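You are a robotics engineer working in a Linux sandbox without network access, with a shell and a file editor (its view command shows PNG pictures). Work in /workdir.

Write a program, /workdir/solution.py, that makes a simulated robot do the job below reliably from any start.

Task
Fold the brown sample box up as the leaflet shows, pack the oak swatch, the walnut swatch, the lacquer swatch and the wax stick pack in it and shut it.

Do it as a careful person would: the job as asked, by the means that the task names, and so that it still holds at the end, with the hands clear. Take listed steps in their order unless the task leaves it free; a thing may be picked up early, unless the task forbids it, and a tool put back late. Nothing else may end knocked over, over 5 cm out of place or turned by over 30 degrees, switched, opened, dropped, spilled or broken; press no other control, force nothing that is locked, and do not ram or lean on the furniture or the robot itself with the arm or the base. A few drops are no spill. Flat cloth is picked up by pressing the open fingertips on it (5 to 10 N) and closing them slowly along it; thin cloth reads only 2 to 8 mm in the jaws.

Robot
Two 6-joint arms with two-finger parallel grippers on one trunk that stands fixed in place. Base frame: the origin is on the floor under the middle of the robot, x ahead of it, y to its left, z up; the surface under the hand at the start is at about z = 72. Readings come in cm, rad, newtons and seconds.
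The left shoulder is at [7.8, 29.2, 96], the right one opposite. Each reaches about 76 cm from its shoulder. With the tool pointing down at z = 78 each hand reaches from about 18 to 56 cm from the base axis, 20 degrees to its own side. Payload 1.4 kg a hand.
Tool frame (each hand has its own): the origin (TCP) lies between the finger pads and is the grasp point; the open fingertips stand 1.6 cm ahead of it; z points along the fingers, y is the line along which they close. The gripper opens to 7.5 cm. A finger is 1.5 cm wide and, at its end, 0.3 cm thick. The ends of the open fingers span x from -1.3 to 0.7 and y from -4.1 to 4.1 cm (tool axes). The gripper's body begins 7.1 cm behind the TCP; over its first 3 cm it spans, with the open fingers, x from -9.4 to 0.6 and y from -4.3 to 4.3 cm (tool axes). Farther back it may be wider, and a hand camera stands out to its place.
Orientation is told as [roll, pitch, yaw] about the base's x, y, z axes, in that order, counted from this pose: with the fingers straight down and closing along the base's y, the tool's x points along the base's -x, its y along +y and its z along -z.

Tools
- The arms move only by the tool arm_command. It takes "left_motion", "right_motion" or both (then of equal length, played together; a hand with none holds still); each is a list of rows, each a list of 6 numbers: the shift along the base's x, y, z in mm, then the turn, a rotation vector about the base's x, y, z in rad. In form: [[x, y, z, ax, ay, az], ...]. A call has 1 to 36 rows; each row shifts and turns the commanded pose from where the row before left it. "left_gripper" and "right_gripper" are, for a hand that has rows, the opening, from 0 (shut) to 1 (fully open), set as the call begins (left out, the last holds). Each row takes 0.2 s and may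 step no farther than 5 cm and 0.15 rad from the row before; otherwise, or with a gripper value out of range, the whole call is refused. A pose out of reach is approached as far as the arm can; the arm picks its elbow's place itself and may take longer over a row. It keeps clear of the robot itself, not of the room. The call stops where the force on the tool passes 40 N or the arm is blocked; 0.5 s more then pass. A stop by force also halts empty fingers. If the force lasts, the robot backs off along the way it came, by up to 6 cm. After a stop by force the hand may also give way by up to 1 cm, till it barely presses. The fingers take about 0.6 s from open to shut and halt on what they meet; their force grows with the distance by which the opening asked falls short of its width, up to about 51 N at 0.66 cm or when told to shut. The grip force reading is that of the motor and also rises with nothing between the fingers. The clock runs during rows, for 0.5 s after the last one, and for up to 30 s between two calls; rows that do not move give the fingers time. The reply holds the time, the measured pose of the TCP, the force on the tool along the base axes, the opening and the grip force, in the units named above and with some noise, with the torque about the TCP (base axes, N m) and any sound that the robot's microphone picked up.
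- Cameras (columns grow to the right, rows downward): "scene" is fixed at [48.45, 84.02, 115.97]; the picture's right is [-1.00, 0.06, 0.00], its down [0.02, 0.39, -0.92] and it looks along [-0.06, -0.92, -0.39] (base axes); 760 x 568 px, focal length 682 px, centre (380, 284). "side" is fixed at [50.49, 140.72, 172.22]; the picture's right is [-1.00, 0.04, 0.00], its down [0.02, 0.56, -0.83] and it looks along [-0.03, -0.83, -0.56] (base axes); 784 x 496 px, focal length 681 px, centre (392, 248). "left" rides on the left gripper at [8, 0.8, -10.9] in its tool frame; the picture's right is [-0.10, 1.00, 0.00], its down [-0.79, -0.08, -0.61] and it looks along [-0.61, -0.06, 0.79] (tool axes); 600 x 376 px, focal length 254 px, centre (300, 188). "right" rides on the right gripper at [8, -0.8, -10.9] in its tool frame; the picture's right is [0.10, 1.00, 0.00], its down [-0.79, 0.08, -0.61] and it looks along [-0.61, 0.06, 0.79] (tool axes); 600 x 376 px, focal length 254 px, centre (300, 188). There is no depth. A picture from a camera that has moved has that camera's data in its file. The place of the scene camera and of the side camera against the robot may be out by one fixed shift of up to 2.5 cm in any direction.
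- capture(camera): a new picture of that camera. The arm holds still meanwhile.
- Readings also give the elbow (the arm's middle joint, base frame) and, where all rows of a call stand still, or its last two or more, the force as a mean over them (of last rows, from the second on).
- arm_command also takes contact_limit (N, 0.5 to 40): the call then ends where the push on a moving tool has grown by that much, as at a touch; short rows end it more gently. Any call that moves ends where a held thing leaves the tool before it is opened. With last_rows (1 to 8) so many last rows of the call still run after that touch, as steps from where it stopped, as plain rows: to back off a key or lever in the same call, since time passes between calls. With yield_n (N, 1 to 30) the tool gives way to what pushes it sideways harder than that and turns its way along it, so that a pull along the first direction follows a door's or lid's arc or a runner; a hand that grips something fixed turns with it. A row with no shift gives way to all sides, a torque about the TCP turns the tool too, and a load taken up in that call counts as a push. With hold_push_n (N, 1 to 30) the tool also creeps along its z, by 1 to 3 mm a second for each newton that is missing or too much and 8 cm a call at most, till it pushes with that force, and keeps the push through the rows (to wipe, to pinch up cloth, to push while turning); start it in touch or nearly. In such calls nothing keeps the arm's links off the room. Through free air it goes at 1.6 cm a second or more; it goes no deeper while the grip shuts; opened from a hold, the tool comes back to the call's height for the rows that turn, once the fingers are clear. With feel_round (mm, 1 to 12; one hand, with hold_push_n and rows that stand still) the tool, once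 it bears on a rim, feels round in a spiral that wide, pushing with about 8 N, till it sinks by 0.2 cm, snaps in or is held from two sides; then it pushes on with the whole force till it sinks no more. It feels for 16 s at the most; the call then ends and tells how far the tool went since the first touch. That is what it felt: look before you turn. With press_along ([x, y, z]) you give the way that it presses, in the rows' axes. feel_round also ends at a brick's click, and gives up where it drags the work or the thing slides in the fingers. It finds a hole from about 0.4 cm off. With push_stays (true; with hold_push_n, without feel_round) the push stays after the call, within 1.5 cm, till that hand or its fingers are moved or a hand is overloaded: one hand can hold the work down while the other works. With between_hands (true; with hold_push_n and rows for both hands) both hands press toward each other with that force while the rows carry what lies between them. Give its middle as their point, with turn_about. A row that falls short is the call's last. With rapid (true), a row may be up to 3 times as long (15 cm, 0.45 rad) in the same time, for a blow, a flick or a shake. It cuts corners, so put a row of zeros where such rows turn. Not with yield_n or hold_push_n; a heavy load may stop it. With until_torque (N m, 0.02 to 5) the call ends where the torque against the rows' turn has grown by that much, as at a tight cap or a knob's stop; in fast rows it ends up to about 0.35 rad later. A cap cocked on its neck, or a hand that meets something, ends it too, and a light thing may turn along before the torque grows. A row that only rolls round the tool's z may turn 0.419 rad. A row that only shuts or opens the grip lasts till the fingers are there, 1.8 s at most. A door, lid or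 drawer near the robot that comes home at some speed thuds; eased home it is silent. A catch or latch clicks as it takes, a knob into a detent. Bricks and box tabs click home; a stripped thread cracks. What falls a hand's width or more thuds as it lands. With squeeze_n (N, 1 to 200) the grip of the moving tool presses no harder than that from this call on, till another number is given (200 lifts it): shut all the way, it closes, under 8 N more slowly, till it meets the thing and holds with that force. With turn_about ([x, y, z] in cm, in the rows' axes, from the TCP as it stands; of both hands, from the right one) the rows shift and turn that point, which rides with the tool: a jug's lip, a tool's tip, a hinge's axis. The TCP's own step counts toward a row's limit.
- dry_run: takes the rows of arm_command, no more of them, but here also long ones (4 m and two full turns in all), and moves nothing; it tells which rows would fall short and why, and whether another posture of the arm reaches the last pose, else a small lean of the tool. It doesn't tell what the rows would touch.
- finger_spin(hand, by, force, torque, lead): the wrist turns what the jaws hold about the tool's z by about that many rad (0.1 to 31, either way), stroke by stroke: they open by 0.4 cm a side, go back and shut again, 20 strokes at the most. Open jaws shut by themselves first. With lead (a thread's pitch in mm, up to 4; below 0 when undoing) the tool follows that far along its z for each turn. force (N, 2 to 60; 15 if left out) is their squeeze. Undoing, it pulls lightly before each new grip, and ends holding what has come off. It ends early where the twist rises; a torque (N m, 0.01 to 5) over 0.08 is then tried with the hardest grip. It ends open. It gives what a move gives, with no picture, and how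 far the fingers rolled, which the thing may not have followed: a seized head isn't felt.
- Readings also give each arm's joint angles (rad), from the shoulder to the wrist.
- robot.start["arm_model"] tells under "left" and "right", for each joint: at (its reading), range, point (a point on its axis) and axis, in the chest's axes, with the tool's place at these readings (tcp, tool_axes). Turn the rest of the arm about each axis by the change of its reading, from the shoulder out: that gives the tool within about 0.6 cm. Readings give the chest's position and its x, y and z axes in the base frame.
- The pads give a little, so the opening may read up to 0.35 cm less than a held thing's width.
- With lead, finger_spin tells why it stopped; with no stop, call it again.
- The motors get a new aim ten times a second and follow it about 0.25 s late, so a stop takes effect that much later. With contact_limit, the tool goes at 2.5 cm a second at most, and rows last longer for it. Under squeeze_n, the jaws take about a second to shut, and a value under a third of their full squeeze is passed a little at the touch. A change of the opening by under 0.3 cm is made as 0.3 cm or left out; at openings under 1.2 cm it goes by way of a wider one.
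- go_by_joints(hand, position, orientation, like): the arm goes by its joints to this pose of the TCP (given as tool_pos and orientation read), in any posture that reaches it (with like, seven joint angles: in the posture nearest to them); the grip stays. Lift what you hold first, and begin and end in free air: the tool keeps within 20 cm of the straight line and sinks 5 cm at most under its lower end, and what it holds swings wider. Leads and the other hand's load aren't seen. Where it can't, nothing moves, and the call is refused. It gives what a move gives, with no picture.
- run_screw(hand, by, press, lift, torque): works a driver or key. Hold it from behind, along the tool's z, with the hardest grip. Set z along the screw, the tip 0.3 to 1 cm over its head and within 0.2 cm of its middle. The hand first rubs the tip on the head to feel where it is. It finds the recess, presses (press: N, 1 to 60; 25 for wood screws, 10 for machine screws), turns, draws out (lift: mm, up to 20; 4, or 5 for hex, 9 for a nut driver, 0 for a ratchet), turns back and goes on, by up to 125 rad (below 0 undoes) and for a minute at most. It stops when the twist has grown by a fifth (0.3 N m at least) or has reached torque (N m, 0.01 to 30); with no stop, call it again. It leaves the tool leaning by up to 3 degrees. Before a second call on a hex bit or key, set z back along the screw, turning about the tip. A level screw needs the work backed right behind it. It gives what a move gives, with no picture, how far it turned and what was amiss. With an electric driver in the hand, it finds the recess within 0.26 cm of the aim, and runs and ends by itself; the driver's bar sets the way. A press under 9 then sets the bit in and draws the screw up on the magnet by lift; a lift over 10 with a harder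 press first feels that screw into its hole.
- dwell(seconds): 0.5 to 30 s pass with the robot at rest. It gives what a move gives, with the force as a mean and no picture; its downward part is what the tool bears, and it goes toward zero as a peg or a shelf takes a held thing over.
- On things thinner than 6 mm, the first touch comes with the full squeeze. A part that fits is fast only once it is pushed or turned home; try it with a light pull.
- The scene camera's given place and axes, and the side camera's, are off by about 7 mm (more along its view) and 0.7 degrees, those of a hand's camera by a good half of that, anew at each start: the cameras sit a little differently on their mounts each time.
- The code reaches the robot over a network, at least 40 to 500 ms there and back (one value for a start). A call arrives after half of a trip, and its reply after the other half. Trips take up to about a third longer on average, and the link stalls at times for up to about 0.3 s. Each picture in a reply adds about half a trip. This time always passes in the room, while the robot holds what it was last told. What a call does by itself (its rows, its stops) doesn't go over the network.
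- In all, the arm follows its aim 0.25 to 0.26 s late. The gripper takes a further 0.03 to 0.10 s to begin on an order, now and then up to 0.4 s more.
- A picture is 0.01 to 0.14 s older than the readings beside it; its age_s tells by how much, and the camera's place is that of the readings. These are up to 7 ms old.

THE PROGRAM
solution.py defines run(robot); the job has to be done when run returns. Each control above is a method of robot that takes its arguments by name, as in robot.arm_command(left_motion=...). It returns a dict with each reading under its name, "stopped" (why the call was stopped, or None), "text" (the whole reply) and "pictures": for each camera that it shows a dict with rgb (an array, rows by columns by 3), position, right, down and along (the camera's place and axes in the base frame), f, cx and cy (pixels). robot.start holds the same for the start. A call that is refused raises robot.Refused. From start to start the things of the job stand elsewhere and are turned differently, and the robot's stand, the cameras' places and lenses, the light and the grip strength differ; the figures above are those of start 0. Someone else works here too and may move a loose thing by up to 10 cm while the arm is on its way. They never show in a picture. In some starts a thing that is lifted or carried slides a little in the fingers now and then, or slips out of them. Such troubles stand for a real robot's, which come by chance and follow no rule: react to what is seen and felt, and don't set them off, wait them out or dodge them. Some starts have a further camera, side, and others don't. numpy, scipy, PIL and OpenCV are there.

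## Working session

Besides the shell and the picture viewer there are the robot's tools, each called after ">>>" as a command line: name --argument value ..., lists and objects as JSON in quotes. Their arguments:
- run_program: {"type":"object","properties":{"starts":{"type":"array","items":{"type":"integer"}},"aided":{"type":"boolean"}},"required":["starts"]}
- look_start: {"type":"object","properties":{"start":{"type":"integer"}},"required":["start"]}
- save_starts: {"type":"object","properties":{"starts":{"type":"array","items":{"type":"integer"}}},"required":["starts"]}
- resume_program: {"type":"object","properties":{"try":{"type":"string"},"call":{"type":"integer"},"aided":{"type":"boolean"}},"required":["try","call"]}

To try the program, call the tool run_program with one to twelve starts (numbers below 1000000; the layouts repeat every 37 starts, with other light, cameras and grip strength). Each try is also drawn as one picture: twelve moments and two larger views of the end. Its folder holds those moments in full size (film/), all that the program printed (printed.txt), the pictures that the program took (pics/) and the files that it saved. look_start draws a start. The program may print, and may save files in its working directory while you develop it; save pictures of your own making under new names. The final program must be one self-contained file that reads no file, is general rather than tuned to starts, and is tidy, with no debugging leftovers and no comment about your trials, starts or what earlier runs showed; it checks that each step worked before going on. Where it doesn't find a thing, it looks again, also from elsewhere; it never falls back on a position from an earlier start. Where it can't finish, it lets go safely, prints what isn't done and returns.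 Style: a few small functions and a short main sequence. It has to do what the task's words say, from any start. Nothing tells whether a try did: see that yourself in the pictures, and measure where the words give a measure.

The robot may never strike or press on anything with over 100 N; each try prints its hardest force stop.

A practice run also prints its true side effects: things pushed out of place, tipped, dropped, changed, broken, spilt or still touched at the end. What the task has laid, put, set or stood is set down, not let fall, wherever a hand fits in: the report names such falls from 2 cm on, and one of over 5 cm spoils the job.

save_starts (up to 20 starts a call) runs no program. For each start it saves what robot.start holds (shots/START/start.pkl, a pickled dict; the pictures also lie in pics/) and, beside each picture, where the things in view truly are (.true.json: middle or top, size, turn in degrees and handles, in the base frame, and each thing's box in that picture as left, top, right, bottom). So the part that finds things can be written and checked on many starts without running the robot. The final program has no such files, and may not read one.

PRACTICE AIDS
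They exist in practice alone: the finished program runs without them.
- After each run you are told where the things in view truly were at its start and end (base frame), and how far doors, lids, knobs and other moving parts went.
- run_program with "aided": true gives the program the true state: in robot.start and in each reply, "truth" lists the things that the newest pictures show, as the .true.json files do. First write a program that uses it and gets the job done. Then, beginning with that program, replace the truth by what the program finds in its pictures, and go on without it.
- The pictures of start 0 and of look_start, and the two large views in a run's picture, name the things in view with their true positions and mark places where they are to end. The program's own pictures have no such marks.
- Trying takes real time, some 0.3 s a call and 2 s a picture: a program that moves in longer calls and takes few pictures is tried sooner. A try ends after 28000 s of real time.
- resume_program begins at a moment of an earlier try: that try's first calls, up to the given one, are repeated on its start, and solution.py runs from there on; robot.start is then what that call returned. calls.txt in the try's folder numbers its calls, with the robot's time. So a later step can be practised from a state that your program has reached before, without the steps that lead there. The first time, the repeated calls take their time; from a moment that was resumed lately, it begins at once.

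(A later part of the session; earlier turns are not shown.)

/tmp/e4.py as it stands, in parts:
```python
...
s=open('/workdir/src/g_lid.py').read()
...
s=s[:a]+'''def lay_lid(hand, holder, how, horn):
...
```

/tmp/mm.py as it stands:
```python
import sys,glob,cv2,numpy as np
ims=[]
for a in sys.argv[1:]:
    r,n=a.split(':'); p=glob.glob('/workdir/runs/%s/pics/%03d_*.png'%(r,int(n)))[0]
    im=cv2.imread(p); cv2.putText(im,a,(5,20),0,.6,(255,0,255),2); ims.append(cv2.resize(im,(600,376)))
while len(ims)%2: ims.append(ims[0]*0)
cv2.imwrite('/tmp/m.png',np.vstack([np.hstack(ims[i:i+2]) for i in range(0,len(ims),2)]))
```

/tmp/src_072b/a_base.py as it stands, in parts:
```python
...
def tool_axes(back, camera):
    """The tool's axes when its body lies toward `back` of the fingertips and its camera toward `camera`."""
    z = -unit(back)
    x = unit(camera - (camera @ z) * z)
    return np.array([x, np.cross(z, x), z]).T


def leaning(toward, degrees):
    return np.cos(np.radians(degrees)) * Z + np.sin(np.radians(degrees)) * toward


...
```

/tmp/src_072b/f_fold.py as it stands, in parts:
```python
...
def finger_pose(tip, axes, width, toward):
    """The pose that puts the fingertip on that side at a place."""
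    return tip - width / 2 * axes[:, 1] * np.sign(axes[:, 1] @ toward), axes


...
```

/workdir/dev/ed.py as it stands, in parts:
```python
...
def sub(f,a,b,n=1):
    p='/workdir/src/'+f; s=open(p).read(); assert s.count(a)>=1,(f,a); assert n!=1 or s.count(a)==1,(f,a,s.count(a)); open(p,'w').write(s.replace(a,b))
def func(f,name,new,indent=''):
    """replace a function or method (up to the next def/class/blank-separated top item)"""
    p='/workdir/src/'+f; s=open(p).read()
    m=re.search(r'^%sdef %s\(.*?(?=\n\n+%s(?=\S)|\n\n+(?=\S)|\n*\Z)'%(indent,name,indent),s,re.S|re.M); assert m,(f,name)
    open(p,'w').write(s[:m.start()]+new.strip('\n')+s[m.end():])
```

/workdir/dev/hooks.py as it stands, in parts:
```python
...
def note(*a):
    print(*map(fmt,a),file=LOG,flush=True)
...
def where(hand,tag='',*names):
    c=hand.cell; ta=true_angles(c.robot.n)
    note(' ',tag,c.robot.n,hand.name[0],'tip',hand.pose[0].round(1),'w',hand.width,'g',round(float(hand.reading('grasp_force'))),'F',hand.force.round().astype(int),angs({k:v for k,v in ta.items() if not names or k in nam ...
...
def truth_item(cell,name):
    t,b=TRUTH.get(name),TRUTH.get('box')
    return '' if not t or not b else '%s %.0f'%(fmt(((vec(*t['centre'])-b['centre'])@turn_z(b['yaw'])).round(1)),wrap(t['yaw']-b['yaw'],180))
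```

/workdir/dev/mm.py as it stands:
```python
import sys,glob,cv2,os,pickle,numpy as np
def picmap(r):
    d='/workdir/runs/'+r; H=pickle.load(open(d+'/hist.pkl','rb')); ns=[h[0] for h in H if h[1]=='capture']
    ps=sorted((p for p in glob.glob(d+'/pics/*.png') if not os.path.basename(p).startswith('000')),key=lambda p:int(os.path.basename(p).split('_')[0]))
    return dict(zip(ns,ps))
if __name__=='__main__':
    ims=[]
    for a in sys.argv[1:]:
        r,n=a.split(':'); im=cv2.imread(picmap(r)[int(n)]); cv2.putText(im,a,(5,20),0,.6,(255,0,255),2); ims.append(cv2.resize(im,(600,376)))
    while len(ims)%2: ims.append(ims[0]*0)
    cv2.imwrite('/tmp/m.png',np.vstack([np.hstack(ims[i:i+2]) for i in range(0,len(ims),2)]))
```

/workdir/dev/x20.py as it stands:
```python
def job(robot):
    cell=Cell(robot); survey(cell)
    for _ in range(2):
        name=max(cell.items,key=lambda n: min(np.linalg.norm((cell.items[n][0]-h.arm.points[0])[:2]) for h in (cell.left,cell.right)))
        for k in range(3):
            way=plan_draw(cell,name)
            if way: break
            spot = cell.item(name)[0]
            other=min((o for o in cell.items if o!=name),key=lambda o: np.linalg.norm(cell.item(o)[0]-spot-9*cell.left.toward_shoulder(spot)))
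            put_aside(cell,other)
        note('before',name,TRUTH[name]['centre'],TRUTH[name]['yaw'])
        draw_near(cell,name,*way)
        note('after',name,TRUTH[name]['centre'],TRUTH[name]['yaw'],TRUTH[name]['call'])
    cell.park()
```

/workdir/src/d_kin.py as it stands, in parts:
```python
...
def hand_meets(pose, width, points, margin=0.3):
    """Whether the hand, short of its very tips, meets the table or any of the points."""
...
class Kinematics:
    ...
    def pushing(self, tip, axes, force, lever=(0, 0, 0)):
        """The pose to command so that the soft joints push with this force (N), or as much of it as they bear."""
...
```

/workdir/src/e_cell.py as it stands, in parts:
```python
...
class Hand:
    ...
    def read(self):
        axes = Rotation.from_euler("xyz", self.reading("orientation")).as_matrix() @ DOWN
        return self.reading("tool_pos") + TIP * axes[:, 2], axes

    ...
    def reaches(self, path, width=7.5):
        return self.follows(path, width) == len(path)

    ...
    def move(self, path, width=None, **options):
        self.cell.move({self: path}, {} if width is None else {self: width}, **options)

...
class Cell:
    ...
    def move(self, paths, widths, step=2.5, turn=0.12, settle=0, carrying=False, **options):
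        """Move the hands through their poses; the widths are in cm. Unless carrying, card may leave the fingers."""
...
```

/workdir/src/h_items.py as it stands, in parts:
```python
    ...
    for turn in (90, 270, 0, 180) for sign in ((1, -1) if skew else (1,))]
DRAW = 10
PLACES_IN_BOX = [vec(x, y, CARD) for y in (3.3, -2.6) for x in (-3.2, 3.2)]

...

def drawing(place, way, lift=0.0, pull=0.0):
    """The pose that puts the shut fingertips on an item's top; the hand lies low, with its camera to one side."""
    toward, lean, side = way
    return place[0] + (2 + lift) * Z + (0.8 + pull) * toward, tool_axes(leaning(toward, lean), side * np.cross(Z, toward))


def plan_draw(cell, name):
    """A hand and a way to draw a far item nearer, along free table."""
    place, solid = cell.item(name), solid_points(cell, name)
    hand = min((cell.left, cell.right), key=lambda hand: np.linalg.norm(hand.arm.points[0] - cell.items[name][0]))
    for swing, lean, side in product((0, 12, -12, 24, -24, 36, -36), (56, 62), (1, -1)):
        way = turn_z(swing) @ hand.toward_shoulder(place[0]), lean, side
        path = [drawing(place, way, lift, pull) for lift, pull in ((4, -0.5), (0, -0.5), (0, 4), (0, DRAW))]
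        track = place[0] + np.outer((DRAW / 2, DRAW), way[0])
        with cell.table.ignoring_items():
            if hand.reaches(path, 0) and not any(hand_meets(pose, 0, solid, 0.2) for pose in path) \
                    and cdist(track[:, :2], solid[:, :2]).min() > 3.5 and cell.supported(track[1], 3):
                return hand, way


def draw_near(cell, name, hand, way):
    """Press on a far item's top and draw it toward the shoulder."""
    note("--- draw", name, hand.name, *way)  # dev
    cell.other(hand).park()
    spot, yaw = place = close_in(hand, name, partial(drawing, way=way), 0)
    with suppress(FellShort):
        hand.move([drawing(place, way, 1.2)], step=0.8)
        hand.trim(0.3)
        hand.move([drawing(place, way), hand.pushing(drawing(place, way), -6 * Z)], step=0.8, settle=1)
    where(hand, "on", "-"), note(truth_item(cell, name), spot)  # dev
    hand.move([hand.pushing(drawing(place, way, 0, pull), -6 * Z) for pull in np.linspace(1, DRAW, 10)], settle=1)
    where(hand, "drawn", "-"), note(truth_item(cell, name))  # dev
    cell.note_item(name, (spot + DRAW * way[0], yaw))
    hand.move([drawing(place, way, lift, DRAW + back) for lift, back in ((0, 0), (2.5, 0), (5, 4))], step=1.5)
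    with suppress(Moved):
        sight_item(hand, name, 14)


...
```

>>> run_program --starts '[41,12,15,17]' --aided true

```text
start 41: the program ran to its end; ended at 68 s after 36 calls; force stops 0; side effects: none; picture: runs/073_start41/film.png
truly, at the start (base frame, cm): brown sample box middle [47.2, -16.2, 72.1], turned -135.0 degrees; oak swatch middle [67.3, 16.9, 72.9], turned 127.0 degrees; brown sample box inside top [47.3, -16.3, 72.3], turned -135.0 degrees; walnut swatch middle [76.0, 13.6, 72.9], turned -105.0 degrees; lacquer swatch middle [65.3, 1.6, 72.9], turned -121.0 degrees; wax stick pack middle [57.0, 17.4, 72.9], turned -14.0 degrees; brown sample box right front ear middle [32.1, -16.8, 72.1], turned to -0.0 degrees (shut 90.0, open 0.0); brown sample box inner wall middle [36.3, -5.4, 72.1], turned to 0.0 degrees (shut 90.0, open 0.0); brown sample box wall top middle [38.1, -7.3, 72.1], turned to -0.0 degrees (shut 90.0, open 0.0); brown sample box front wall middle [40.0, -9.1, 72.1], turned to -0.0 degrees (shut 90.0, open 0.0); brown sample box right side middle [39.4, -24.0, 72.1], turned to 0.0 degrees (shut 90.0, open 0.0); brown sample box left front ear middle [47.6, -1.2, 72.1], turned to -0.0 degrees (shut 90.0, open 0.0); brown sample box left side middle [54.9, -8.4, 72.1], turned to 0.0 degrees (shut 90.0, open 0.0); brown sample box right back ear middle [46.5, -31.0, 72.1], turned to 0.0 degrees (shut 90.0, open 0.0); brown sample box back wall middle [54.3, -23.3, 72.1], turned to -0.0 degrees (shut 90.0, open 0.0); brown sample box left back ear middle [62.0, -15.4, 72.1], turned to 0.0 degrees (shut 90.0, open 0.0)
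truly, at the end (base frame, cm): brown sample box middle [47.2, -16.2, 72.1], turned -135.0 degrees; oak swatch middle [56.5, 8.7, 72.9], turned 155.0 degrees; brown sample box inside top [47.3, -16.3, 72.3], turned -135.0 degrees; walnut swatch middle [75.8, 13.6, 72.9], turned -106.0 degrees; lacquer swatch middle [65.3, 1.6, 72.9], turned -121.0 degrees; wax stick pack middle [52.9, 17.0, 72.9], turned 16.0 degrees; brown sample box left front ear middle [47.6, -1.2, 72.1], turned to -0.0 degrees (shut 90.0, open 0.0); brown sample box left side middle [54.9, -8.4, 72.1], turned to 0.0 degrees (shut 90.0, open 0.0); brown sample box left back ear middle [62.0, -15.4, 72.1], turned to 0.0 degrees (shut 90.0, open 0.0); brown sample box front wall middle [40.0, -9.1, 72.1], turned to -0.0 degrees (shut 90.0, open 0.0); brown sample box wall top middle [38.1, -7.3, 72.1], turned to -0.0 degrees (shut 90.0, open 0.0); brown sample box inner wall middle [36.3, -5.4, 72.1], turned to 0.0 degrees (shut 90.0, open 0.0); watch pillow middle [6.4, -58.7, 73.9], turned -45.0 degrees; brown sample box right side middle [39.4, -24.0, 72.1], turned to 0.0 degrees (shut 90.0, open 0.0); leaflet middle [90.8, -9.5, 85.3], turned -135.0 degrees; brown sample box right front ear middle [32.1, -16.8, 72.1], turned to -0.0 degrees (shut 90.0, open 0.0)
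truly, parts that move: brown sample box right front ear turns from 90 (shut) to 0 (open) degrees: -0 at the start, -0 to -0 on the way, -0 at the end; brown sample box inner wall turns from 90 (shut) to 0 (open) degrees: 0 at the start, 0 to 0 on the way, 0 at the end; brown sample box wall top turns from 90 (shut) to 0 (open) degrees: -0 at the start, -0 to -0 on the way, -0 at the end; brown sample box front wall turns from 90 (shut) to 0 (open) degrees: -0 at the start, -0 to -0 on the way, -0 at the end; brown sample box right side turns from 90 (shut) to 0 (open) degrees: 0 at the start, 0 to 0 on the way, 0 at the end; brown sample box left front ear turns from 90 (shut) to 0 (open) degrees: -0 at the start, -0 to -0 on the way, -0 at the end; brown sample box left side turns from 90 (shut) to 0 (open) degrees: 0 at the start, 0 to 0 on the way, 0 at the end; brown sample box right back ear turns from 90 (shut) to 0 (open) degrees: 0 at the start, 0 to 0 on the way, 0 at the end

start 12: the program ran to its end; ended at 23 s after 12 calls; force stops 0; side effects: none; picture: runs/073_start12/film.png
truly, at the start (base frame, cm): brown sample box middle [37.8, -0.3, 72.1], turned -144.0 degrees; oak swatch middle [77.6, 22.1, 72.9], turned -78.0 degrees; brown sample box inside top [37.9, -0.5, 72.3], turned -144.0 degrees; walnut swatch middle [65.1, 11.2, 72.9], turned -116.0 degrees; lacquer swatch middle [56.1, 17.3, 72.9], turned 179.0 degrees; wax stick pack middle [66.0, 25.2, 72.9], turned 15.0 degrees; brown sample box right side middle [28.9, -6.7, 72.1], turned to 0.0 degrees (shut 90.0, open 0.0); brown sample box right front ear middle [22.9, 1.6, 72.1], turned to -0.0 degrees (shut 90.0, open 0.0); brown sample box right back ear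 middle [34.7, -14.8, 72.1], turned to 0.0 degrees (shut 90.0, open 0.0); brown sample box front wall middle [32.0, 7.8, 72.1], turned to -0.0 degrees (shut 90.0, open 0.0); brown sample box wall top middle [30.4, 10.0, 72.1], turned to -0.0 degrees (shut 90.0, open 0.0); brown sample box inner wall middle [28.9, 12.2, 72.1], turned to -0.0 degrees (shut 90.0, open 0.0); brown sample box back wall middle [43.7, -8.5, 72.1], turned to -0.0 degrees (shut 90.0, open 0.0); brown sample box left front ear middle [40.8, 14.4, 72.1], turned to -0.0 degrees (shut 90.0, open 0.0); brown sample box right lid wing middle [41.2, -22.3, 72.1], turned to 0.0 degrees (shut 90.0, open 0.0); brown sample box left side middle [46.8, 6.1, 72.1], turned to 0.0 degrees (shut 90.0, open 0.0)
truly, at the end (base frame, cm): brown sample box middle [37.8, -0.3, 72.1], turned -144.0 degrees; oak swatch middle [74.2, 17.0, 73.0], turned -76.0 degrees; brown sample box inside top [37.9, -0.5, 72.3], turned -144.0 degrees; walnut swatch middle [65.1, 11.2, 72.9], turned -116.0 degrees; lacquer swatch middle [56.1, 17.3, 72.9], turned 179.0 degrees; wax stick pack middle [66.0, 25.2, 72.9], turned 15.0 degrees; leaflet middle [84.5, 2.1, 85.3], turned -127.0 degrees; brown sample box left side middle [46.8, 6.1, 72.1], turned to 0.0 degrees (shut 90.0, open 0.0); brown sample box left back ear middle [52.6, -2.1, 72.1], turned to 0.0 degrees (shut 90.0, open 0.0); brown sample box left front ear middle [40.8, 14.4, 72.1], turned to -0.0 degrees (shut 90.0, open 0.0); watch pillow middle [10.6, -55.9, 73.9], turned -45.0 degrees; brown sample box left lid wing middle [57.5, -10.7, 72.1], turned to 0.0 degrees (shut 90.0, open 0.0); brown sample box right lid wing middle [41.2, -22.3, 72.1], turned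 to 0.0 degrees (shut 90.0, open 0.0); brown sample box right back ear middle [34.7, -14.8, 72.1], turned to 0.0 degrees (shut 90.0, open 0.0); long divider middle [-0.5, -57.1, 74.7], turned -45.0 degrees; brown sample box back wall middle [43.7, -8.5, 72.1], turned to -0.0 degrees (shut 90.0, open 0.0)
truly, parts that move: brown sample box right side turns from 90 (shut) to 0 (open) degrees: 0 at the start, 0 to 0 on the way, 0 at the end; brown sample box right front ear turns from 90 (shut) to 0 (open) degrees: -0 at the start, -0 to -0 on the way, -0 at the end; brown sample box right back ear turns from 90 (shut) to 0 (open) degrees: 0 at the start, 0 to 0 on the way, 0 at the end; brown sample box front wall turns from 90 (shut) to 0 (open) degrees: -0 at the start, -0 to -0 on the way, -0 at the end; brown sample box wall top turns from 90 (shut) to 0 (open) degrees: -0 at the start, -0 to -0 on the way, -0 at the end; brown sample box inner wall turns from 90 (shut) to 0 (open) degrees: -0 at the start, -0 to -0 on the way, -0 at the end; brown sample box back wall turns from 90 (shut) to 0 (open) degrees: -0 at the start, -0 to -0 on the way, -0 at the end; brown sample box left front ear turns from 90 (shut) to 0 (open) degrees: -0 at the start, -0 to -0 on the way, -0 at the end

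start 15: the program ran to its end; ended at 88 s after 46 calls; force stops 0; side effects: none; picture: runs/073_start15/film.png
truly, at the start (base frame, cm): brown sample box middle [45.5, -16.6, 72.1], turned -168.0 degrees; oak swatch middle [64.7, 23.5, 72.9], turned 68.0 degrees; brown sample box inside top [45.6, -16.7, 72.3], turned -168.0 degrees; walnut swatch middle [54.2, 18.9, 72.9], turned -109.0 degrees; lacquer swatch middle [55.1, 6.3, 72.9], turned 128.0 degrees; wax stick pack middle [74.2, 14.2, 72.9], turned -158.0 degrees; brown sample box right front ear middle [32.6, -8.9, 72.1], turned to -0.0 degrees (shut 90.0, open 0.0); brown sample box right side middle [34.8, -18.9, 72.1], turned to 0.0 degrees (shut 90.0, open 0.0); brown sample box front wall middle [43.4, -6.8, 72.1], turned to -0.0 degrees (shut 90.0, open 0.0); brown sample box wall top middle [42.8, -4.1, 72.1], turned to -0.0 degrees (shut 90.0, open 0.0); brown sample box inner wall middle [42.2, -1.6, 72.1], turned to 0.0 degrees (shut 90.0, open 0.0); brown sample box right back ear middle [36.9, -28.7, 72.1], turned to 0.0 degrees (shut 90.0, open 0.0); brown sample box back wall middle [47.7, -26.4, 72.1], turned to -0.0 degrees (shut 90.0, open 0.0); brown sample box left front ear middle [54.1, -4.2, 72.1], turned to -0.0 degrees (shut 90.0, open 0.0); brown sample box left side middle [56.3, -14.2, 72.1], turned to 0.0 degrees (shut 90.0, open 0.0); brown sample box right lid wing middle [40.0, -38.1, 72.1], turned to 0.0 degrees (shut 90.0, open 0.0)
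truly, at the end (base frame, cm): brown sample box middle [45.5, -16.6, 72.1], turned -168.0 degrees; oak swatch middle [64.7, 23.5, 72.9], turned 68.0 degrees; brown sample box inside top [45.6, -16.7, 72.3], turned -168.0 degrees; walnut swatch middle [53.6, 29.8, 72.9], turned -90.0 degrees; lacquer swatch middle [55.1, 6.3, 72.9], turned 128.0 degrees; wax stick pack middle [56.4, 18.4, 72.9], turned -157.0 degrees; brown sample box right lid wing middle [40.0, -38.1, 72.1], turned to 0.0 degrees (shut 90.0, open 0.0); brown sample box right back ear middle [36.9, -28.7, 72.1], turned to 0.0 degrees (shut 90.0, open 0.0); watch pillow middle [7.1, -59.4, 73.9], turned -45.0 degrees; brown sample box right side middle [34.8, -18.9, 72.1], turned to 0.0 degrees (shut 90.0, open 0.0); watch pillow middle [-0.7, -51.6, 73.9], turned -45.0 degrees; brown sample box lid middle [49.7, -35.6, 72.1], turned to 0.0 degrees (shut 90.0, open 0.0); brown sample box back wall middle [47.7, -26.4, 72.1], turned to -0.0 degrees (shut 90.0, open 0.0); brown sample box lid flap middle [51.7, -44.5, 72.1], turned to 0.0 degrees (shut 90.0, open 0.0); long divider middle [-4.1, -60.6, 74.7], turned -45.0 degrees; brown sample box right front ear middle [32.6, -8.9, 72.1], turned to -0.0 degrees (shut 90.0, open 0.0)
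truly, parts that move: brown sample box right front ear turns from 90 (shut) to 0 (open) degrees: -0 at the start, -0 to -0 on the way, -0 at the end; brown sample box right side turns from 90 (shut) to 0 (open) degrees: 0 at the start, 0 to 0 on the way, 0 at the end; brown sample box front wall turns from 90 (shut) to 0 (open) degrees: -0 at the start, -0 to -0 on the way, -0 at the end; brown sample box wall top turns from 90 (shut) to 0 (open) degrees: -0 at the start, -0 to -0 on the way, -0 at the end; brown sample box inner wall turns from 90 (shut) to 0 (open) degrees: 0 at the start, 0 to 0 on the way, 0 at the end; brown sample box right back ear turns from 90 (shut) to 0 (open) degrees: 0 at the start, 0 to 0 on the way, 0 at the end; brown sample box back wall turns from 90 (shut) to 0 (open) degrees: -0 at the start, -0 to -0 on the way, -0 at the end; brown sample box left front ear turns from 90 (shut) to 0 (open) degrees: -0 at the start, -0 to -0 on the way, -0 at the end

start 17: the program ran to its end; ended at 62 s after 32 calls; force stops 0; side effects: none; picture: runs/073_start17/film.png
truly, at the start (base frame, cm): brown sample box middle [38.3, -12.4, 72.1], turned -134.0 degrees; oak swatch middle [55.4, 20.8, 72.9], turned 96.0 degrees; brown sample box inside top [38.4, -12.6, 72.3], turned -134.0 degrees; walnut swatch middle [44.4, 15.7, 72.9], turned 167.0 degrees; lacquer swatch middle [75.2, 20.5, 72.9], turned 99.0 degrees; wax stick pack middle [66.4, 8.3, 72.9], turned 107.0 degrees; brown sample box front wall middle [31.1, -5.4, 72.1], turned to -0.0 degrees (shut 90.0, open 0.0); brown sample box wall top middle [29.2, -3.6, 72.1], turned to -0.0 degrees (shut 90.0, open 0.0); brown sample box right front ear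 middle [23.3, -13.2, 72.1], turned to -0.0 degrees (shut 90.0, open 0.0); brown sample box right side middle [30.6, -20.3, 72.1], turned to 0.0 degrees (shut 90.0, open 0.0); brown sample box inner wall middle [27.3, -1.7, 72.1], turned to 0.0 degrees (shut 90.0, open 0.0); brown sample box left front ear middle [38.6, 2.6, 72.1], turned to -0.0 degrees (shut 90.0, open 0.0); brown sample box left side middle [46.0, -4.5, 72.1], turned to 0.0 degrees (shut 90.0, open 0.0); brown sample box back wall middle [45.5, -19.4, 72.1], turned to -0.0 degrees (shut 90.0, open 0.0); brown sample box right back ear middle [37.8, -27.3, 72.1], turned to 0.0 degrees (shut 90.0, open 0.0); brown sample box left back ear middle [53.1, -11.5, 72.1], turned to 0.0 degrees (shut 90.0, open 0.0)
truly, at the end (base frame, cm): brown sample box middle [38.3, -12.4, 72.1], turned -134.0 degrees; oak swatch middle [51.5, 21.0, 72.9], turned 105.0 degrees; brown sample box inside top [38.4, -12.6, 72.3], turned -134.0 degrees; walnut swatch middle [44.4, 15.7, 72.9], turned 167.0 degrees; lacquer swatch middle [74.1, 20.4, 72.9], turned 98.0 degrees; wax stick pack middle [66.4, 8.3, 72.9], turned 107.0 degrees; brown sample box right back ear middle [37.8, -27.3, 72.1], turned to 0.0 degrees (shut 90.0, open 0.0); brown sample box right side middle [30.6, -20.3, 72.1], turned to 0.0 degrees (shut 90.0, open 0.0); brown sample box right lid wing middle [45.5, -33.4, 72.1], turned to 0.0 degrees (shut 90.0, open 0.0); watch pillow middle [7.1, -59.4, 73.9], turned -45.0 degrees; brown sample box right front ear middle [23.3, -13.2, 72.1], turned to -0.0 degrees (shut 90.0, open 0.0); brown sample box back wall middle [45.5, -19.4, 72.1], turned to -0.0 degrees (shut 90.0, open 0.0); brown sample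 box lid middle [52.3, -26.1, 72.1], turned to 0.0 degrees (shut 90.0, open 0.0); long divider middle [-4.1, -60.6, 74.7], turned -45.0 degrees
truly, parts that move: brown sample box front wall turns from 90 (shut) to 0 (open) degrees: -0 at the start, -0 to -0 on the way, -0 at the end; brown sample box wall top turns from 90 (shut) to 0 (open) degrees: -0 at the start, -0 to -0 on the way, -0 at the end; brown sample box right front ear turns from 90 (shut) to 0 (open) degrees: -0 at the start, -0 to -0 on the way, -0 at the end; brown sample box right side turns from 90 (shut) to 0 (open) degrees: 0 at the start, 0 to 0 on the way, 0 at the end; brown sample box inner wall turns from 90 (shut) to 0 (open) degrees: 0 at the start, 0 to 0 on the way, 0 at the end; brown sample box left front ear turns from 90 (shut) to 0 (open) degrees: -0 at the start, -0 to -0 on the way, -0 at the end; brown sample box left side turns from 90 (shut) to 0 (open) degrees: 0 at the start, 0 to 0 on the way, 0 at the end; brown sample box back wall turns from 90 (shut) to 0 (open) degrees: -0 at the start, -0 to -0 on the way, -0 at the end
```

```bash
cd /workdir; for s in 41 12 15 17; do echo "== $s"; grep -v "^located\|^END" runs/073_start$s/log.txt | cut -c1-150 | tail -28; done
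```

```text
== 41
resync left [-0.25,0.07,-0.56]
  trim 23 [0.24,-0.18,-0.79] [-0.09,0.08,0.11] [-0.4,-0.4,-0.4]
  over 24 l tip [-24.0,-11.6,1.1] w 5.51 g 7 F [0,-1,0]  boxerr [0.4,-0.1] -0.0
  set 25 l tip [-24.1,-11.7,-0.0] w 5.51 g 7 F [0,-1,0]  boxerr [0.4,-0.1] -0.0
before walnut swatch [76.0, 13.6, 72.9] -105.0
--- draw walnut swatch left [0.54,-0.84,0.0] 62 1
resync left [0.21,0.04,0.68]
  sight 29 walnut swatch [1.1,0.6,-2.2] 2.77 0.66
  trim 31 [0.02,0.16,0.29] [-0.01,0.06,0.15] [0.2,0.3,-0.1]
  sight 32 walnut swatch [0.0,0.3,-2.2] -0.44 0.74
  trim 34 [0.24,-0.08,-0.21] [-0.1,0.05,0.03] [-0.4,-0.1,0.1]
STOP 35 stopped in row 15 (left hand): the arm was blocked (hand on something outside); the commanded pose is now the measured one
  on 35 l tip [-41.3,0.2,0.5] w 0.0 g 40 F [-1,2,-1]  boxerr [0.4,-0.1] -0.0
[-41.4,-0.7,0.8] 30 [-41.5,0.45,-2.16]
STOP 36 stopped in row 15 (left hand): the arm was blocked (hand on something outside); the commanded pose is now the measured one
File "solution.py", line 2536, in job
    draw_near(cell,name,*way)
    ~~~~~~~~~^^^^^^^^^^^^^^^^
  File "solution.py", line 2294, in draw_near
    hand.move([hand.pushing(drawing(place, way, 0, pull), -6 * Z) for pull in np.linspace(1, DRAW, 10)], settle=1)
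    ~~~~~~~~~^^^^^^^^^^^^^^^^^^^^^^^^^^^^^^^^^^^^^^^^^^^^^^^^^^^^^^^^^^^^^^^^^^^^^^^^^^^^^^^^^^^^^^^^^^^^^^^^^^^^^
  File "solution.py", line 958, in move
    self.cell.move({self: path}, {} if width is None else {self: width}, **options)
    ~~~~~~~~~~~~~~^^^^^^^^^^^^^^^^^^^^^^^^^^^^^^^^^^^^^^^^^^^^^^^^^^^^^^^^^^^^^^^^^
  File "solution.py", line 1203, in move
    raise (Slipped if "left the tool" in stop[1] else FellShort if re.search("out of reach|blocked", stop[1]) else Failed)(stop[1])
<run_path>.FellShort: stopped in row 15 (left hand): the arm was blocked (hand on something outside); the commanded pose is now the measured one

== 12
items True oak [78.3,22.4] wal [65.7,11.4] lac [56.7,17.6] wax [66.7,25.5]
before oak swatch [77.6, 22.1, 72.9] -78.0
--- draw oak swatch left [0.95,-0.3,0.0] 56 1
  sight 12 oak swatch [5.6,1.9,-0.2] 2.31 0.86
Traceback (most recent call last):
  File "solution.py", line 2517, in run
    try: job(robot)
         ~~~^^^^^^^
  File "solution.py", line 2536, in job
    draw_near(cell,name,*way)
    ~~~~~~~~~^^^^^^^^^^^^^^^^
  File "solution.py", line 2288, in draw_near
    spot, yaw = place = close_in(hand, name, partial(drawing, way=way), 0)
                        ~~~~~~~~^^^^^^^^^^^^^^^^^^^^^^^^^^^^^^^^^^^^^^^^^^
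  File "solution.py", line 2165, in close_in
    spot, yaw = sight_item(hand, name, 14)
                ~~~~~~~~~~^^^^^^^^^^^^^^^^
  File "solution.py", line 2154, in sight_item
    raise Moved(f"the {name} was moved")
<run_path>.Moved: the oak swatch was moved

== 15
  on 17 l tip [-33.9,-25.0,2.3] w 0.0 g 45 F [0,-1,5]  boxerr [0.0,-0.4] -0.6
[-34.5,-24.2,0.8] 10 [-34.71,-24.6,0.67]
  drawn 18 l tip [-25.3,-29.3,2.3] w 0.0 g 45 F [-3,2,4]  boxerr [0.0,-0.4] -0.6
[-26.4,-28.2,0.8] 11
  sight 20 wax stick pack [-1.0,0.4,0.7] 0.41 1.0
after wax stick pack [65.5, 16.5, 72.9] -157.0 20
--- carry walnut swatch left 270 12 1 0 [-18.44,-44.02,0.0] -282.57 2
  sight 22 walnut swatch [-0.2,0.6,-0.3] 6.41 0.88
  trim 23 [0.0,0.0,0.0] [0.06,0.06,-0.21] [-0.4,-0.2,-0.1]
  sight 24 walnut swatch [0.2,-0.1,-0.0] -5.99 0.95
  trim 26 [0.18,0.14,-0.34] [-0.08,0.12,0.04] [0.2,-0.3,-0.1]
  picked 28 l tip [-16.5,-32.7,0.3] w 4.46 g 12 F [2,0,1]  boxerr [0.0,-0.4] -0.6
  miss [0.07,0.1,-0.15] 1.14
  trim 32 [0.13,-0.16,-0.17] [-0.14,-0.04,0.11] [-0.1,0.2,0.4]
  over 33 l tip [-18.5,-44.0,1.1] w 4.46 g 12 F [0,0,0]  boxerr [0.0,-0.4] -0.6
  set 34 l tip [-18.5,-44.0,0.2] w 4.46 g 13 F [0,0,4]  boxerr [0.0,-0.4] -0.6
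before wax stick pack [65.5, 16.5, 72.9] -157.0
--- draw wax stick pack left [0.9,-0.43,0.0] 56 1
  sight 38 wax stick pack [-0.1,0.1,0.4] 1.31 0.99
  trim 39 [0.0,0.0,0.0] [0.09,0.16,-0.14] [0.1,-0.3,0.2]
  sight 40 wax stick pack [0.3,0.1,0.6] -2.02 0.99
  trim 41 [0.0,0.0,0.0] [-0.05,0.13,-0.23] [-0.1,-0.4,0.2]
  on 42 l tip [-25.6,-29.0,2.3] w 0.0 g 40 F [0,-1,6]  boxerr [0.0,-0.4] -0.6
[-26.4,-28.2,0.8] 11 [-26.49,-28.32,0.58]
  drawn 43 l tip [-16.9,-33.1,2.3] w 0.0 g 41 F [-2,1,4]  boxerr [0.0,-0.4] -0.6
[-17.9,-32.0,0.8] 11
  sight 45 wax stick pack [-0.9,0.1,0.4] 1.94 0.99
after wax stick pack [56.4, 18.4, 72.9] -157.0 45
== 17
items True oak [56.0,20.3] wal [45.2,15.6] lac [76.3,20.4] wax [67.4,8.2]
before lacquer swatch [75.2, 20.5, 72.9] 99.0
--- draw lacquer swatch left [0.6,-0.8,0.0] 56 1
  sight 12 lacquer swatch [0.3,-0.1,-1.5] -1.0 0.93
  trim 15 [-0.1,-0.12,-0.4] [0.12,-0.13,-0.05] [-0.2,-0.4,0.1]
  sight 16 lacquer swatch [-0.3,-0.1,-1.4] -0.14 0.93
  trim 17 [-0.1,-0.12,-0.4] [0.0,0.04,-0.06] [-0.2,-0.3,-0.1]
  on 18 l tip [-49.5,2.7,0.6] w 0.0 g 41 F [4,-4,8]  boxerr [-0.1,-0.7] 0.3
[-49.3,3.7,0.8] 53 [-50.11,3.35,-1.36]
  drawn 19 l tip [-43.4,-5.8,-1.1] w 0.0 g 40 F [-1,3,3]  boxerr [-0.1,-0.7] 0.3
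[-48.9,3.4,0.8] 52
  sight 21 lacquer swatch [-5.0,7.4,-1.0] -0.54 0.63
after lacquer swatch [74.7, 20.4, 72.9] 98.0 21
before lacquer swatch [74.7, 20.4, 72.9] 98.0
--- draw lacquer swatch left [0.59,-0.81,0.0] 56 1
  sight 23 lacquer swatch [0.0,0.5,-1.3] 0.48 0.92
  trim 25 [0.12,0.04,-0.29] [0.04,0.01,-0.08] [-0.1,-0.4,0.3]
  sight 26 lacquer swatch [-0.4,0.0,-1.4] -0.45 0.93
  trim 27 [0.12,0.04,-0.29] [-0.04,-0.06,-0.08] [-0.1,-0.5,0.3]
STOP 28 stopped in row 14 (left hand): the arm was blocked (hand on something outside); the commanded pose is now the measured one
  on 28 l tip [-49.2,3.0,1.4] w 0.0 g 40 F [-1,1,-1]  boxerr [-0.1,-0.7] 0.3
[-48.9,3.5,0.8] 52 [-49.47,3.16,-1.43]
  drawn 29 l tip [-42.6,-5.8,-1.1] w 0.0 g 40 F [-4,5,2]  boxerr [-0.1,-0.7] 0.3
[-48.5,3.0,0.8] 52
  sight 31 lacquer swatch [-4.9,6.9,-0.9] -0.03 0.72
after lacquer swatch [74.1, 20.4, 72.9] 98.0 31
resync left [-0.4,-0.08,-0.71]
```

```bash
cd /workdir; python3 dev/mm.py 073_start41:29 073_start41:32 073_start17:16 073_start17:21 073_start15:40 073_start17:26; ls runs/073_start41/film runs/073_start17/film; cp /tmp/m.png /tmp/m1.png; grep -n "" runs/073_start17/calls.txt | sed -n 16,30p | cut -c1-100
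```

```text
runs/073_start17/film:
00_0s.png
01_7s.png
02_10s.png
03_20s.png
04_26s.png
05_33s.png
06_38s.png
07_44s.png
08_50s.png
09_56s.png
10_62s.png
11_62s.png

runs/073_start41/film:
00_0s.png
01_7s.png
02_11s.png
03_21s.png
04_26s.png
05_32s.png
06_38s.png
07_44s.png
08_49s.png
09_55s.png
10_63s.png
11_68s.png
16:16 27.4 s capture
17:17 29.3 s arm_command
18:18 32.7 s arm_command
19:19 35.6 s arm_command
20:20 38.4 s arm_command
21:21 38.5 s capture
22:22 41.4 s arm_command
23:23 41.5 s capture
24:24 43.2 s arm_command
25:25 44.0 s arm_command
26:26 44.0 s capture
27:27 45.9 s arm_command
28:28 49.8 s arm_command
29:29 53.2 s arm_command
30:30 56.0 s arm_command
```

View /tmp/m1.png

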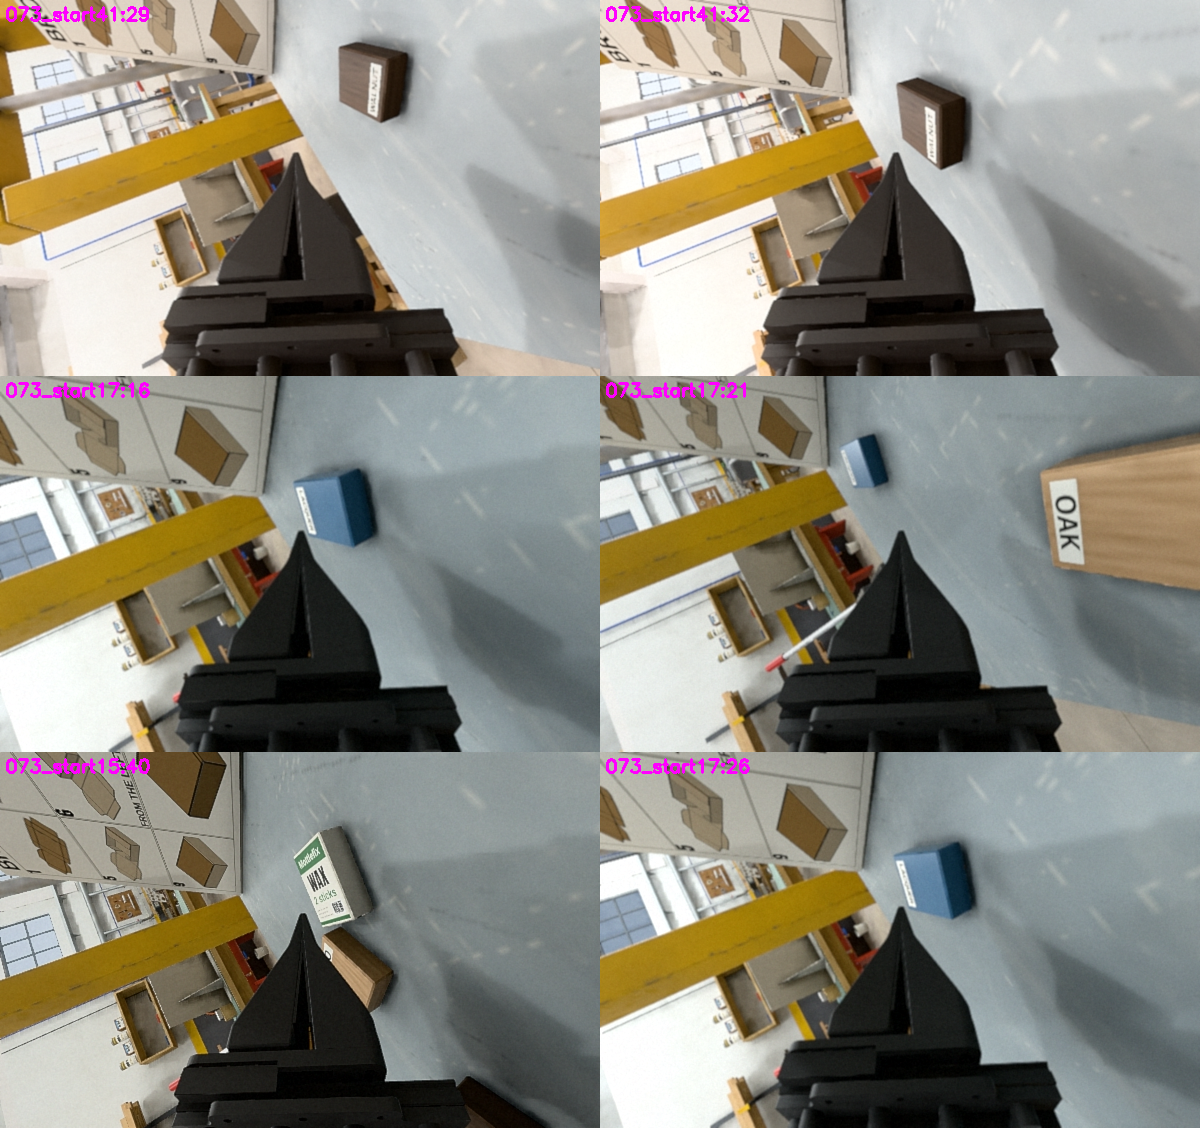

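View /workdir/runs/073_start41/film.png

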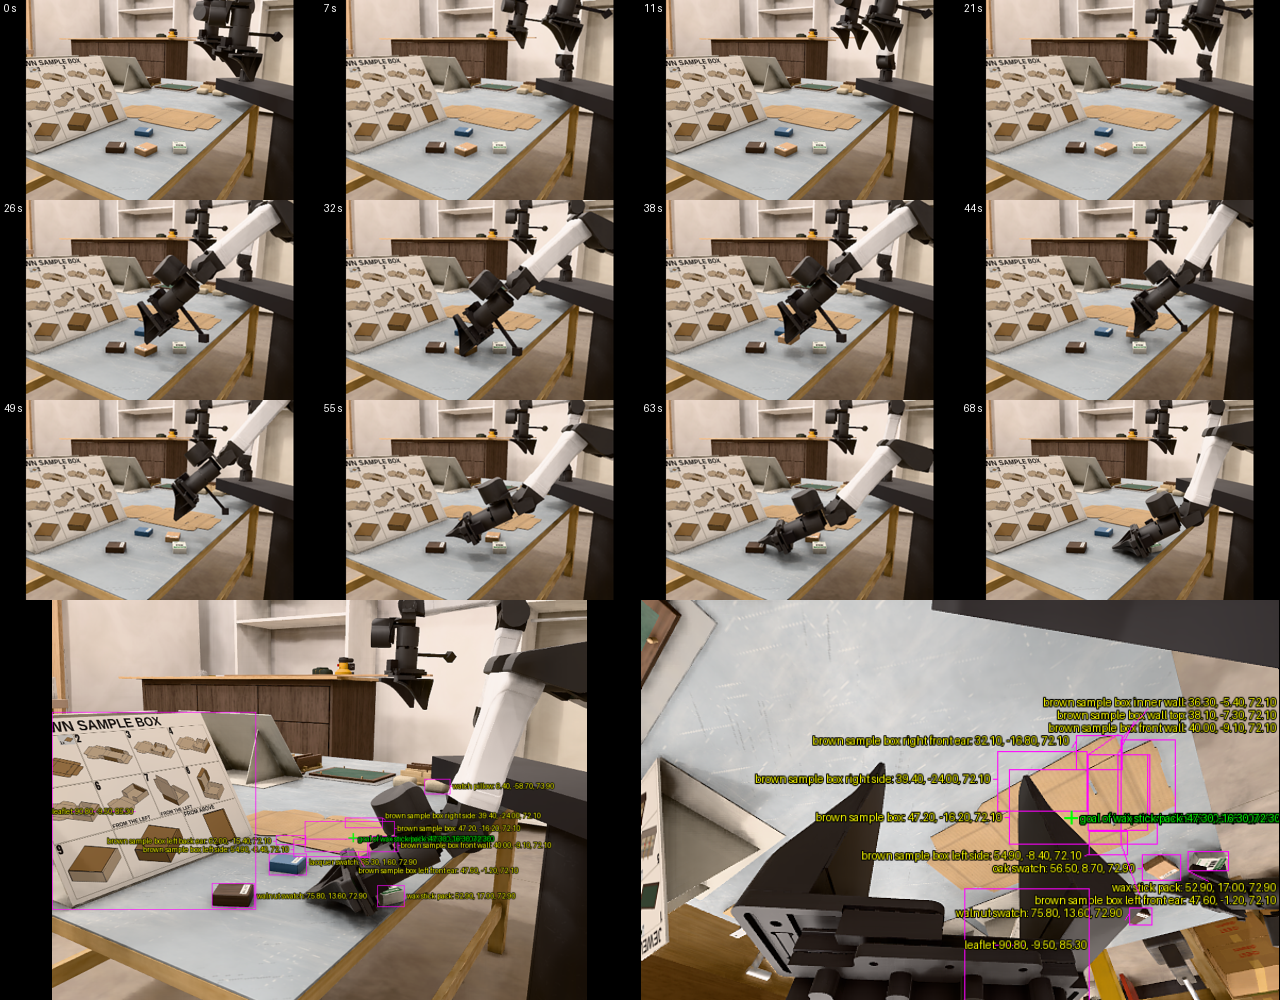

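```bash
cd /workdir; python3 - <<'EOF'
import cv2,numpy as np
ims=[]
for p,(x,y) in (('17/film/05_33s',(200,230)),('17/film/08_50s',(200,230)),('41/film/10_63s',(200,230)),('41/film/11_68s',(240,230))):
    im=cv2.imread('runs/073_start%s.png'%p); ims.append(cv2.resize(im[y:y+260,x:x+380],None,fx=1.7,fy=1.7,interpolation=cv2.INTER_CUBIC))
cv2.imwrite('/tmp/m.png',np.vstack([np.hstack(ims[:2]),np.hstack(ims[2:])]))
EOF
```

```text
(no output)
```

View /tmp/m.png

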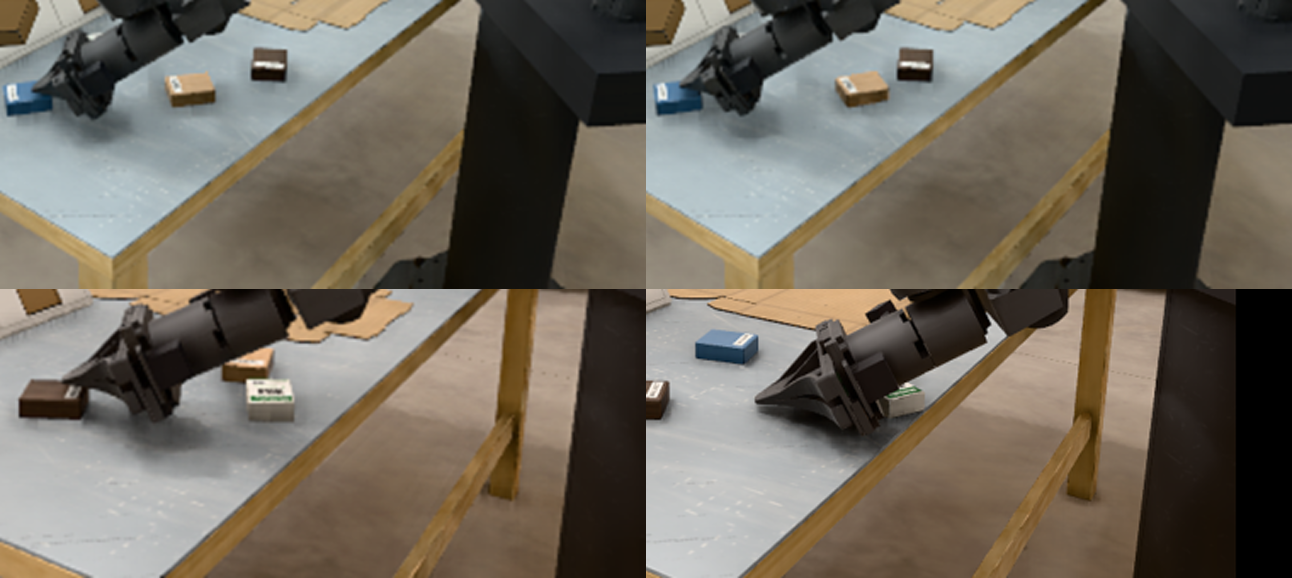

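```bash
cd /workdir; python3 - <<'EOF'
exec(open('/workdir/dev/ed.py').read())
func('h_items.py','drawing','''def drawing(place, way, lift=0.0, pull=0.0):
    """The pose that puts the lower fingertip on an item's top; the hand lies low, with its camera to one side."""
    toward, lean, side = way
    axes = tool_axes(leaning(toward, lean), side * np.cross(Z, toward))
    return finger_pose(place[0] + (2.1 + lift) * Z + (1.7 + pull) * toward, axes, DRAW_WIDTH, -Z)
''')
sub('h_items.py','DRAW = 10\n','DRAW, DRAW_WIDTH = 10, 2.0\n')
sub('h_items.py','(56, 62), (1, -1))','(46, 50, 54), (1, -1))')
sub('h_items.py','(0, 4), (0, DRAW))]','(-1.5, 1), (-1.5, 5), (-1.5, DRAW))]')
sub('h_items.py','hand.reaches(path, 0) and not any(hand_meets(pose, 0, solid, 0.2) for pose in path)','hand.reaches(path, DRAW_WIDTH) and not any(hand_meets(pose, DRAW_WIDTH, solid, 0.8) for pose in path[:2]) and not any(hand_meets(pose, DRAW_WIDTH, solid, 0.5) for pose in path)')
sub('h_items.py','partial(drawing, way=way), 0)','partial(drawing, way=way), DRAW_WIDTH)')
sub('h_items.py','hand.pushing(drawing(place, way), -6 * Z)], step=0.8','hand.pushing(drawing(place, way), -4 * Z)], step=1.2')
sub('h_items.py','''    hand.move([hand.pushing(drawing(place, way, 0, pull), -6 * Z) for pull in np.linspace(1, DRAW, 10)], settle=1)
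''','''    for pull in np.linspace(1, DRAW, 10):
        hand.move([hand.pushing(drawing(place, way, -1, pull), -4 * Z)], step=0.5)
        where(hand, "pull", "-"), note(truth_item(cell, name))  # dev
''')
EOF
sed -i 's/^        note(.before.*/&\n        if not way: break/; s/draw_near(cell,name,\*way)/try: draw_near(cell,name,*way)\n        except Failed as e: note("failed",str(e)); recover(cell)/' dev/x20.py; dev/mk2 dev/x20.py; dev/dry x20.py 4 12 17 14 | cut -c1-100; grep -h "^---" /tmp/fake/out{4,12,17,14}.txt
```

```text
4  carry 1 steer 0 haz 0 unr 0 1.7s |  | 
12  carry 1 steer 0 haz 0 unr 0 1.8s |  | 
17  carry 0 steer 0 haz 0 unr 0 1.1s |  | 
14  carry 1 steer 0 haz 0 unr 0 1.8s |  | 
--- carry oak swatch left 0 46 1 1.2 [-43.84,-17.25,0.0] -47.86 2
--- draw walnut swatch left [0.53,-0.85,0.0] 50 1
--- draw lacquer swatch left [0.33,-0.94,0.0] 46 1
--- draw oak swatch left [0.95,-0.31,0.0] 50 1
--- carry lacquer swatch left 0 12 1 0 [-30.92,-14.99,0.0] -36.0 2
--- draw oak swatch left [0.83,-0.56,0.0] 46 1
--- draw lacquer swatch left [0.59,-0.81,0.0] 46 1
--- draw wax stick pack left [0.41,-0.91,0.0] 46 1
--- carry lacquer swatch left 180 36 1 0 [-47.08,4.01,0.0] -240.18 3
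--- draw walnut swatch left [0.22,-0.97,0.0] 46 1
--- draw wax stick pack left [0.1,-0.99,0.0] 46 -1
```

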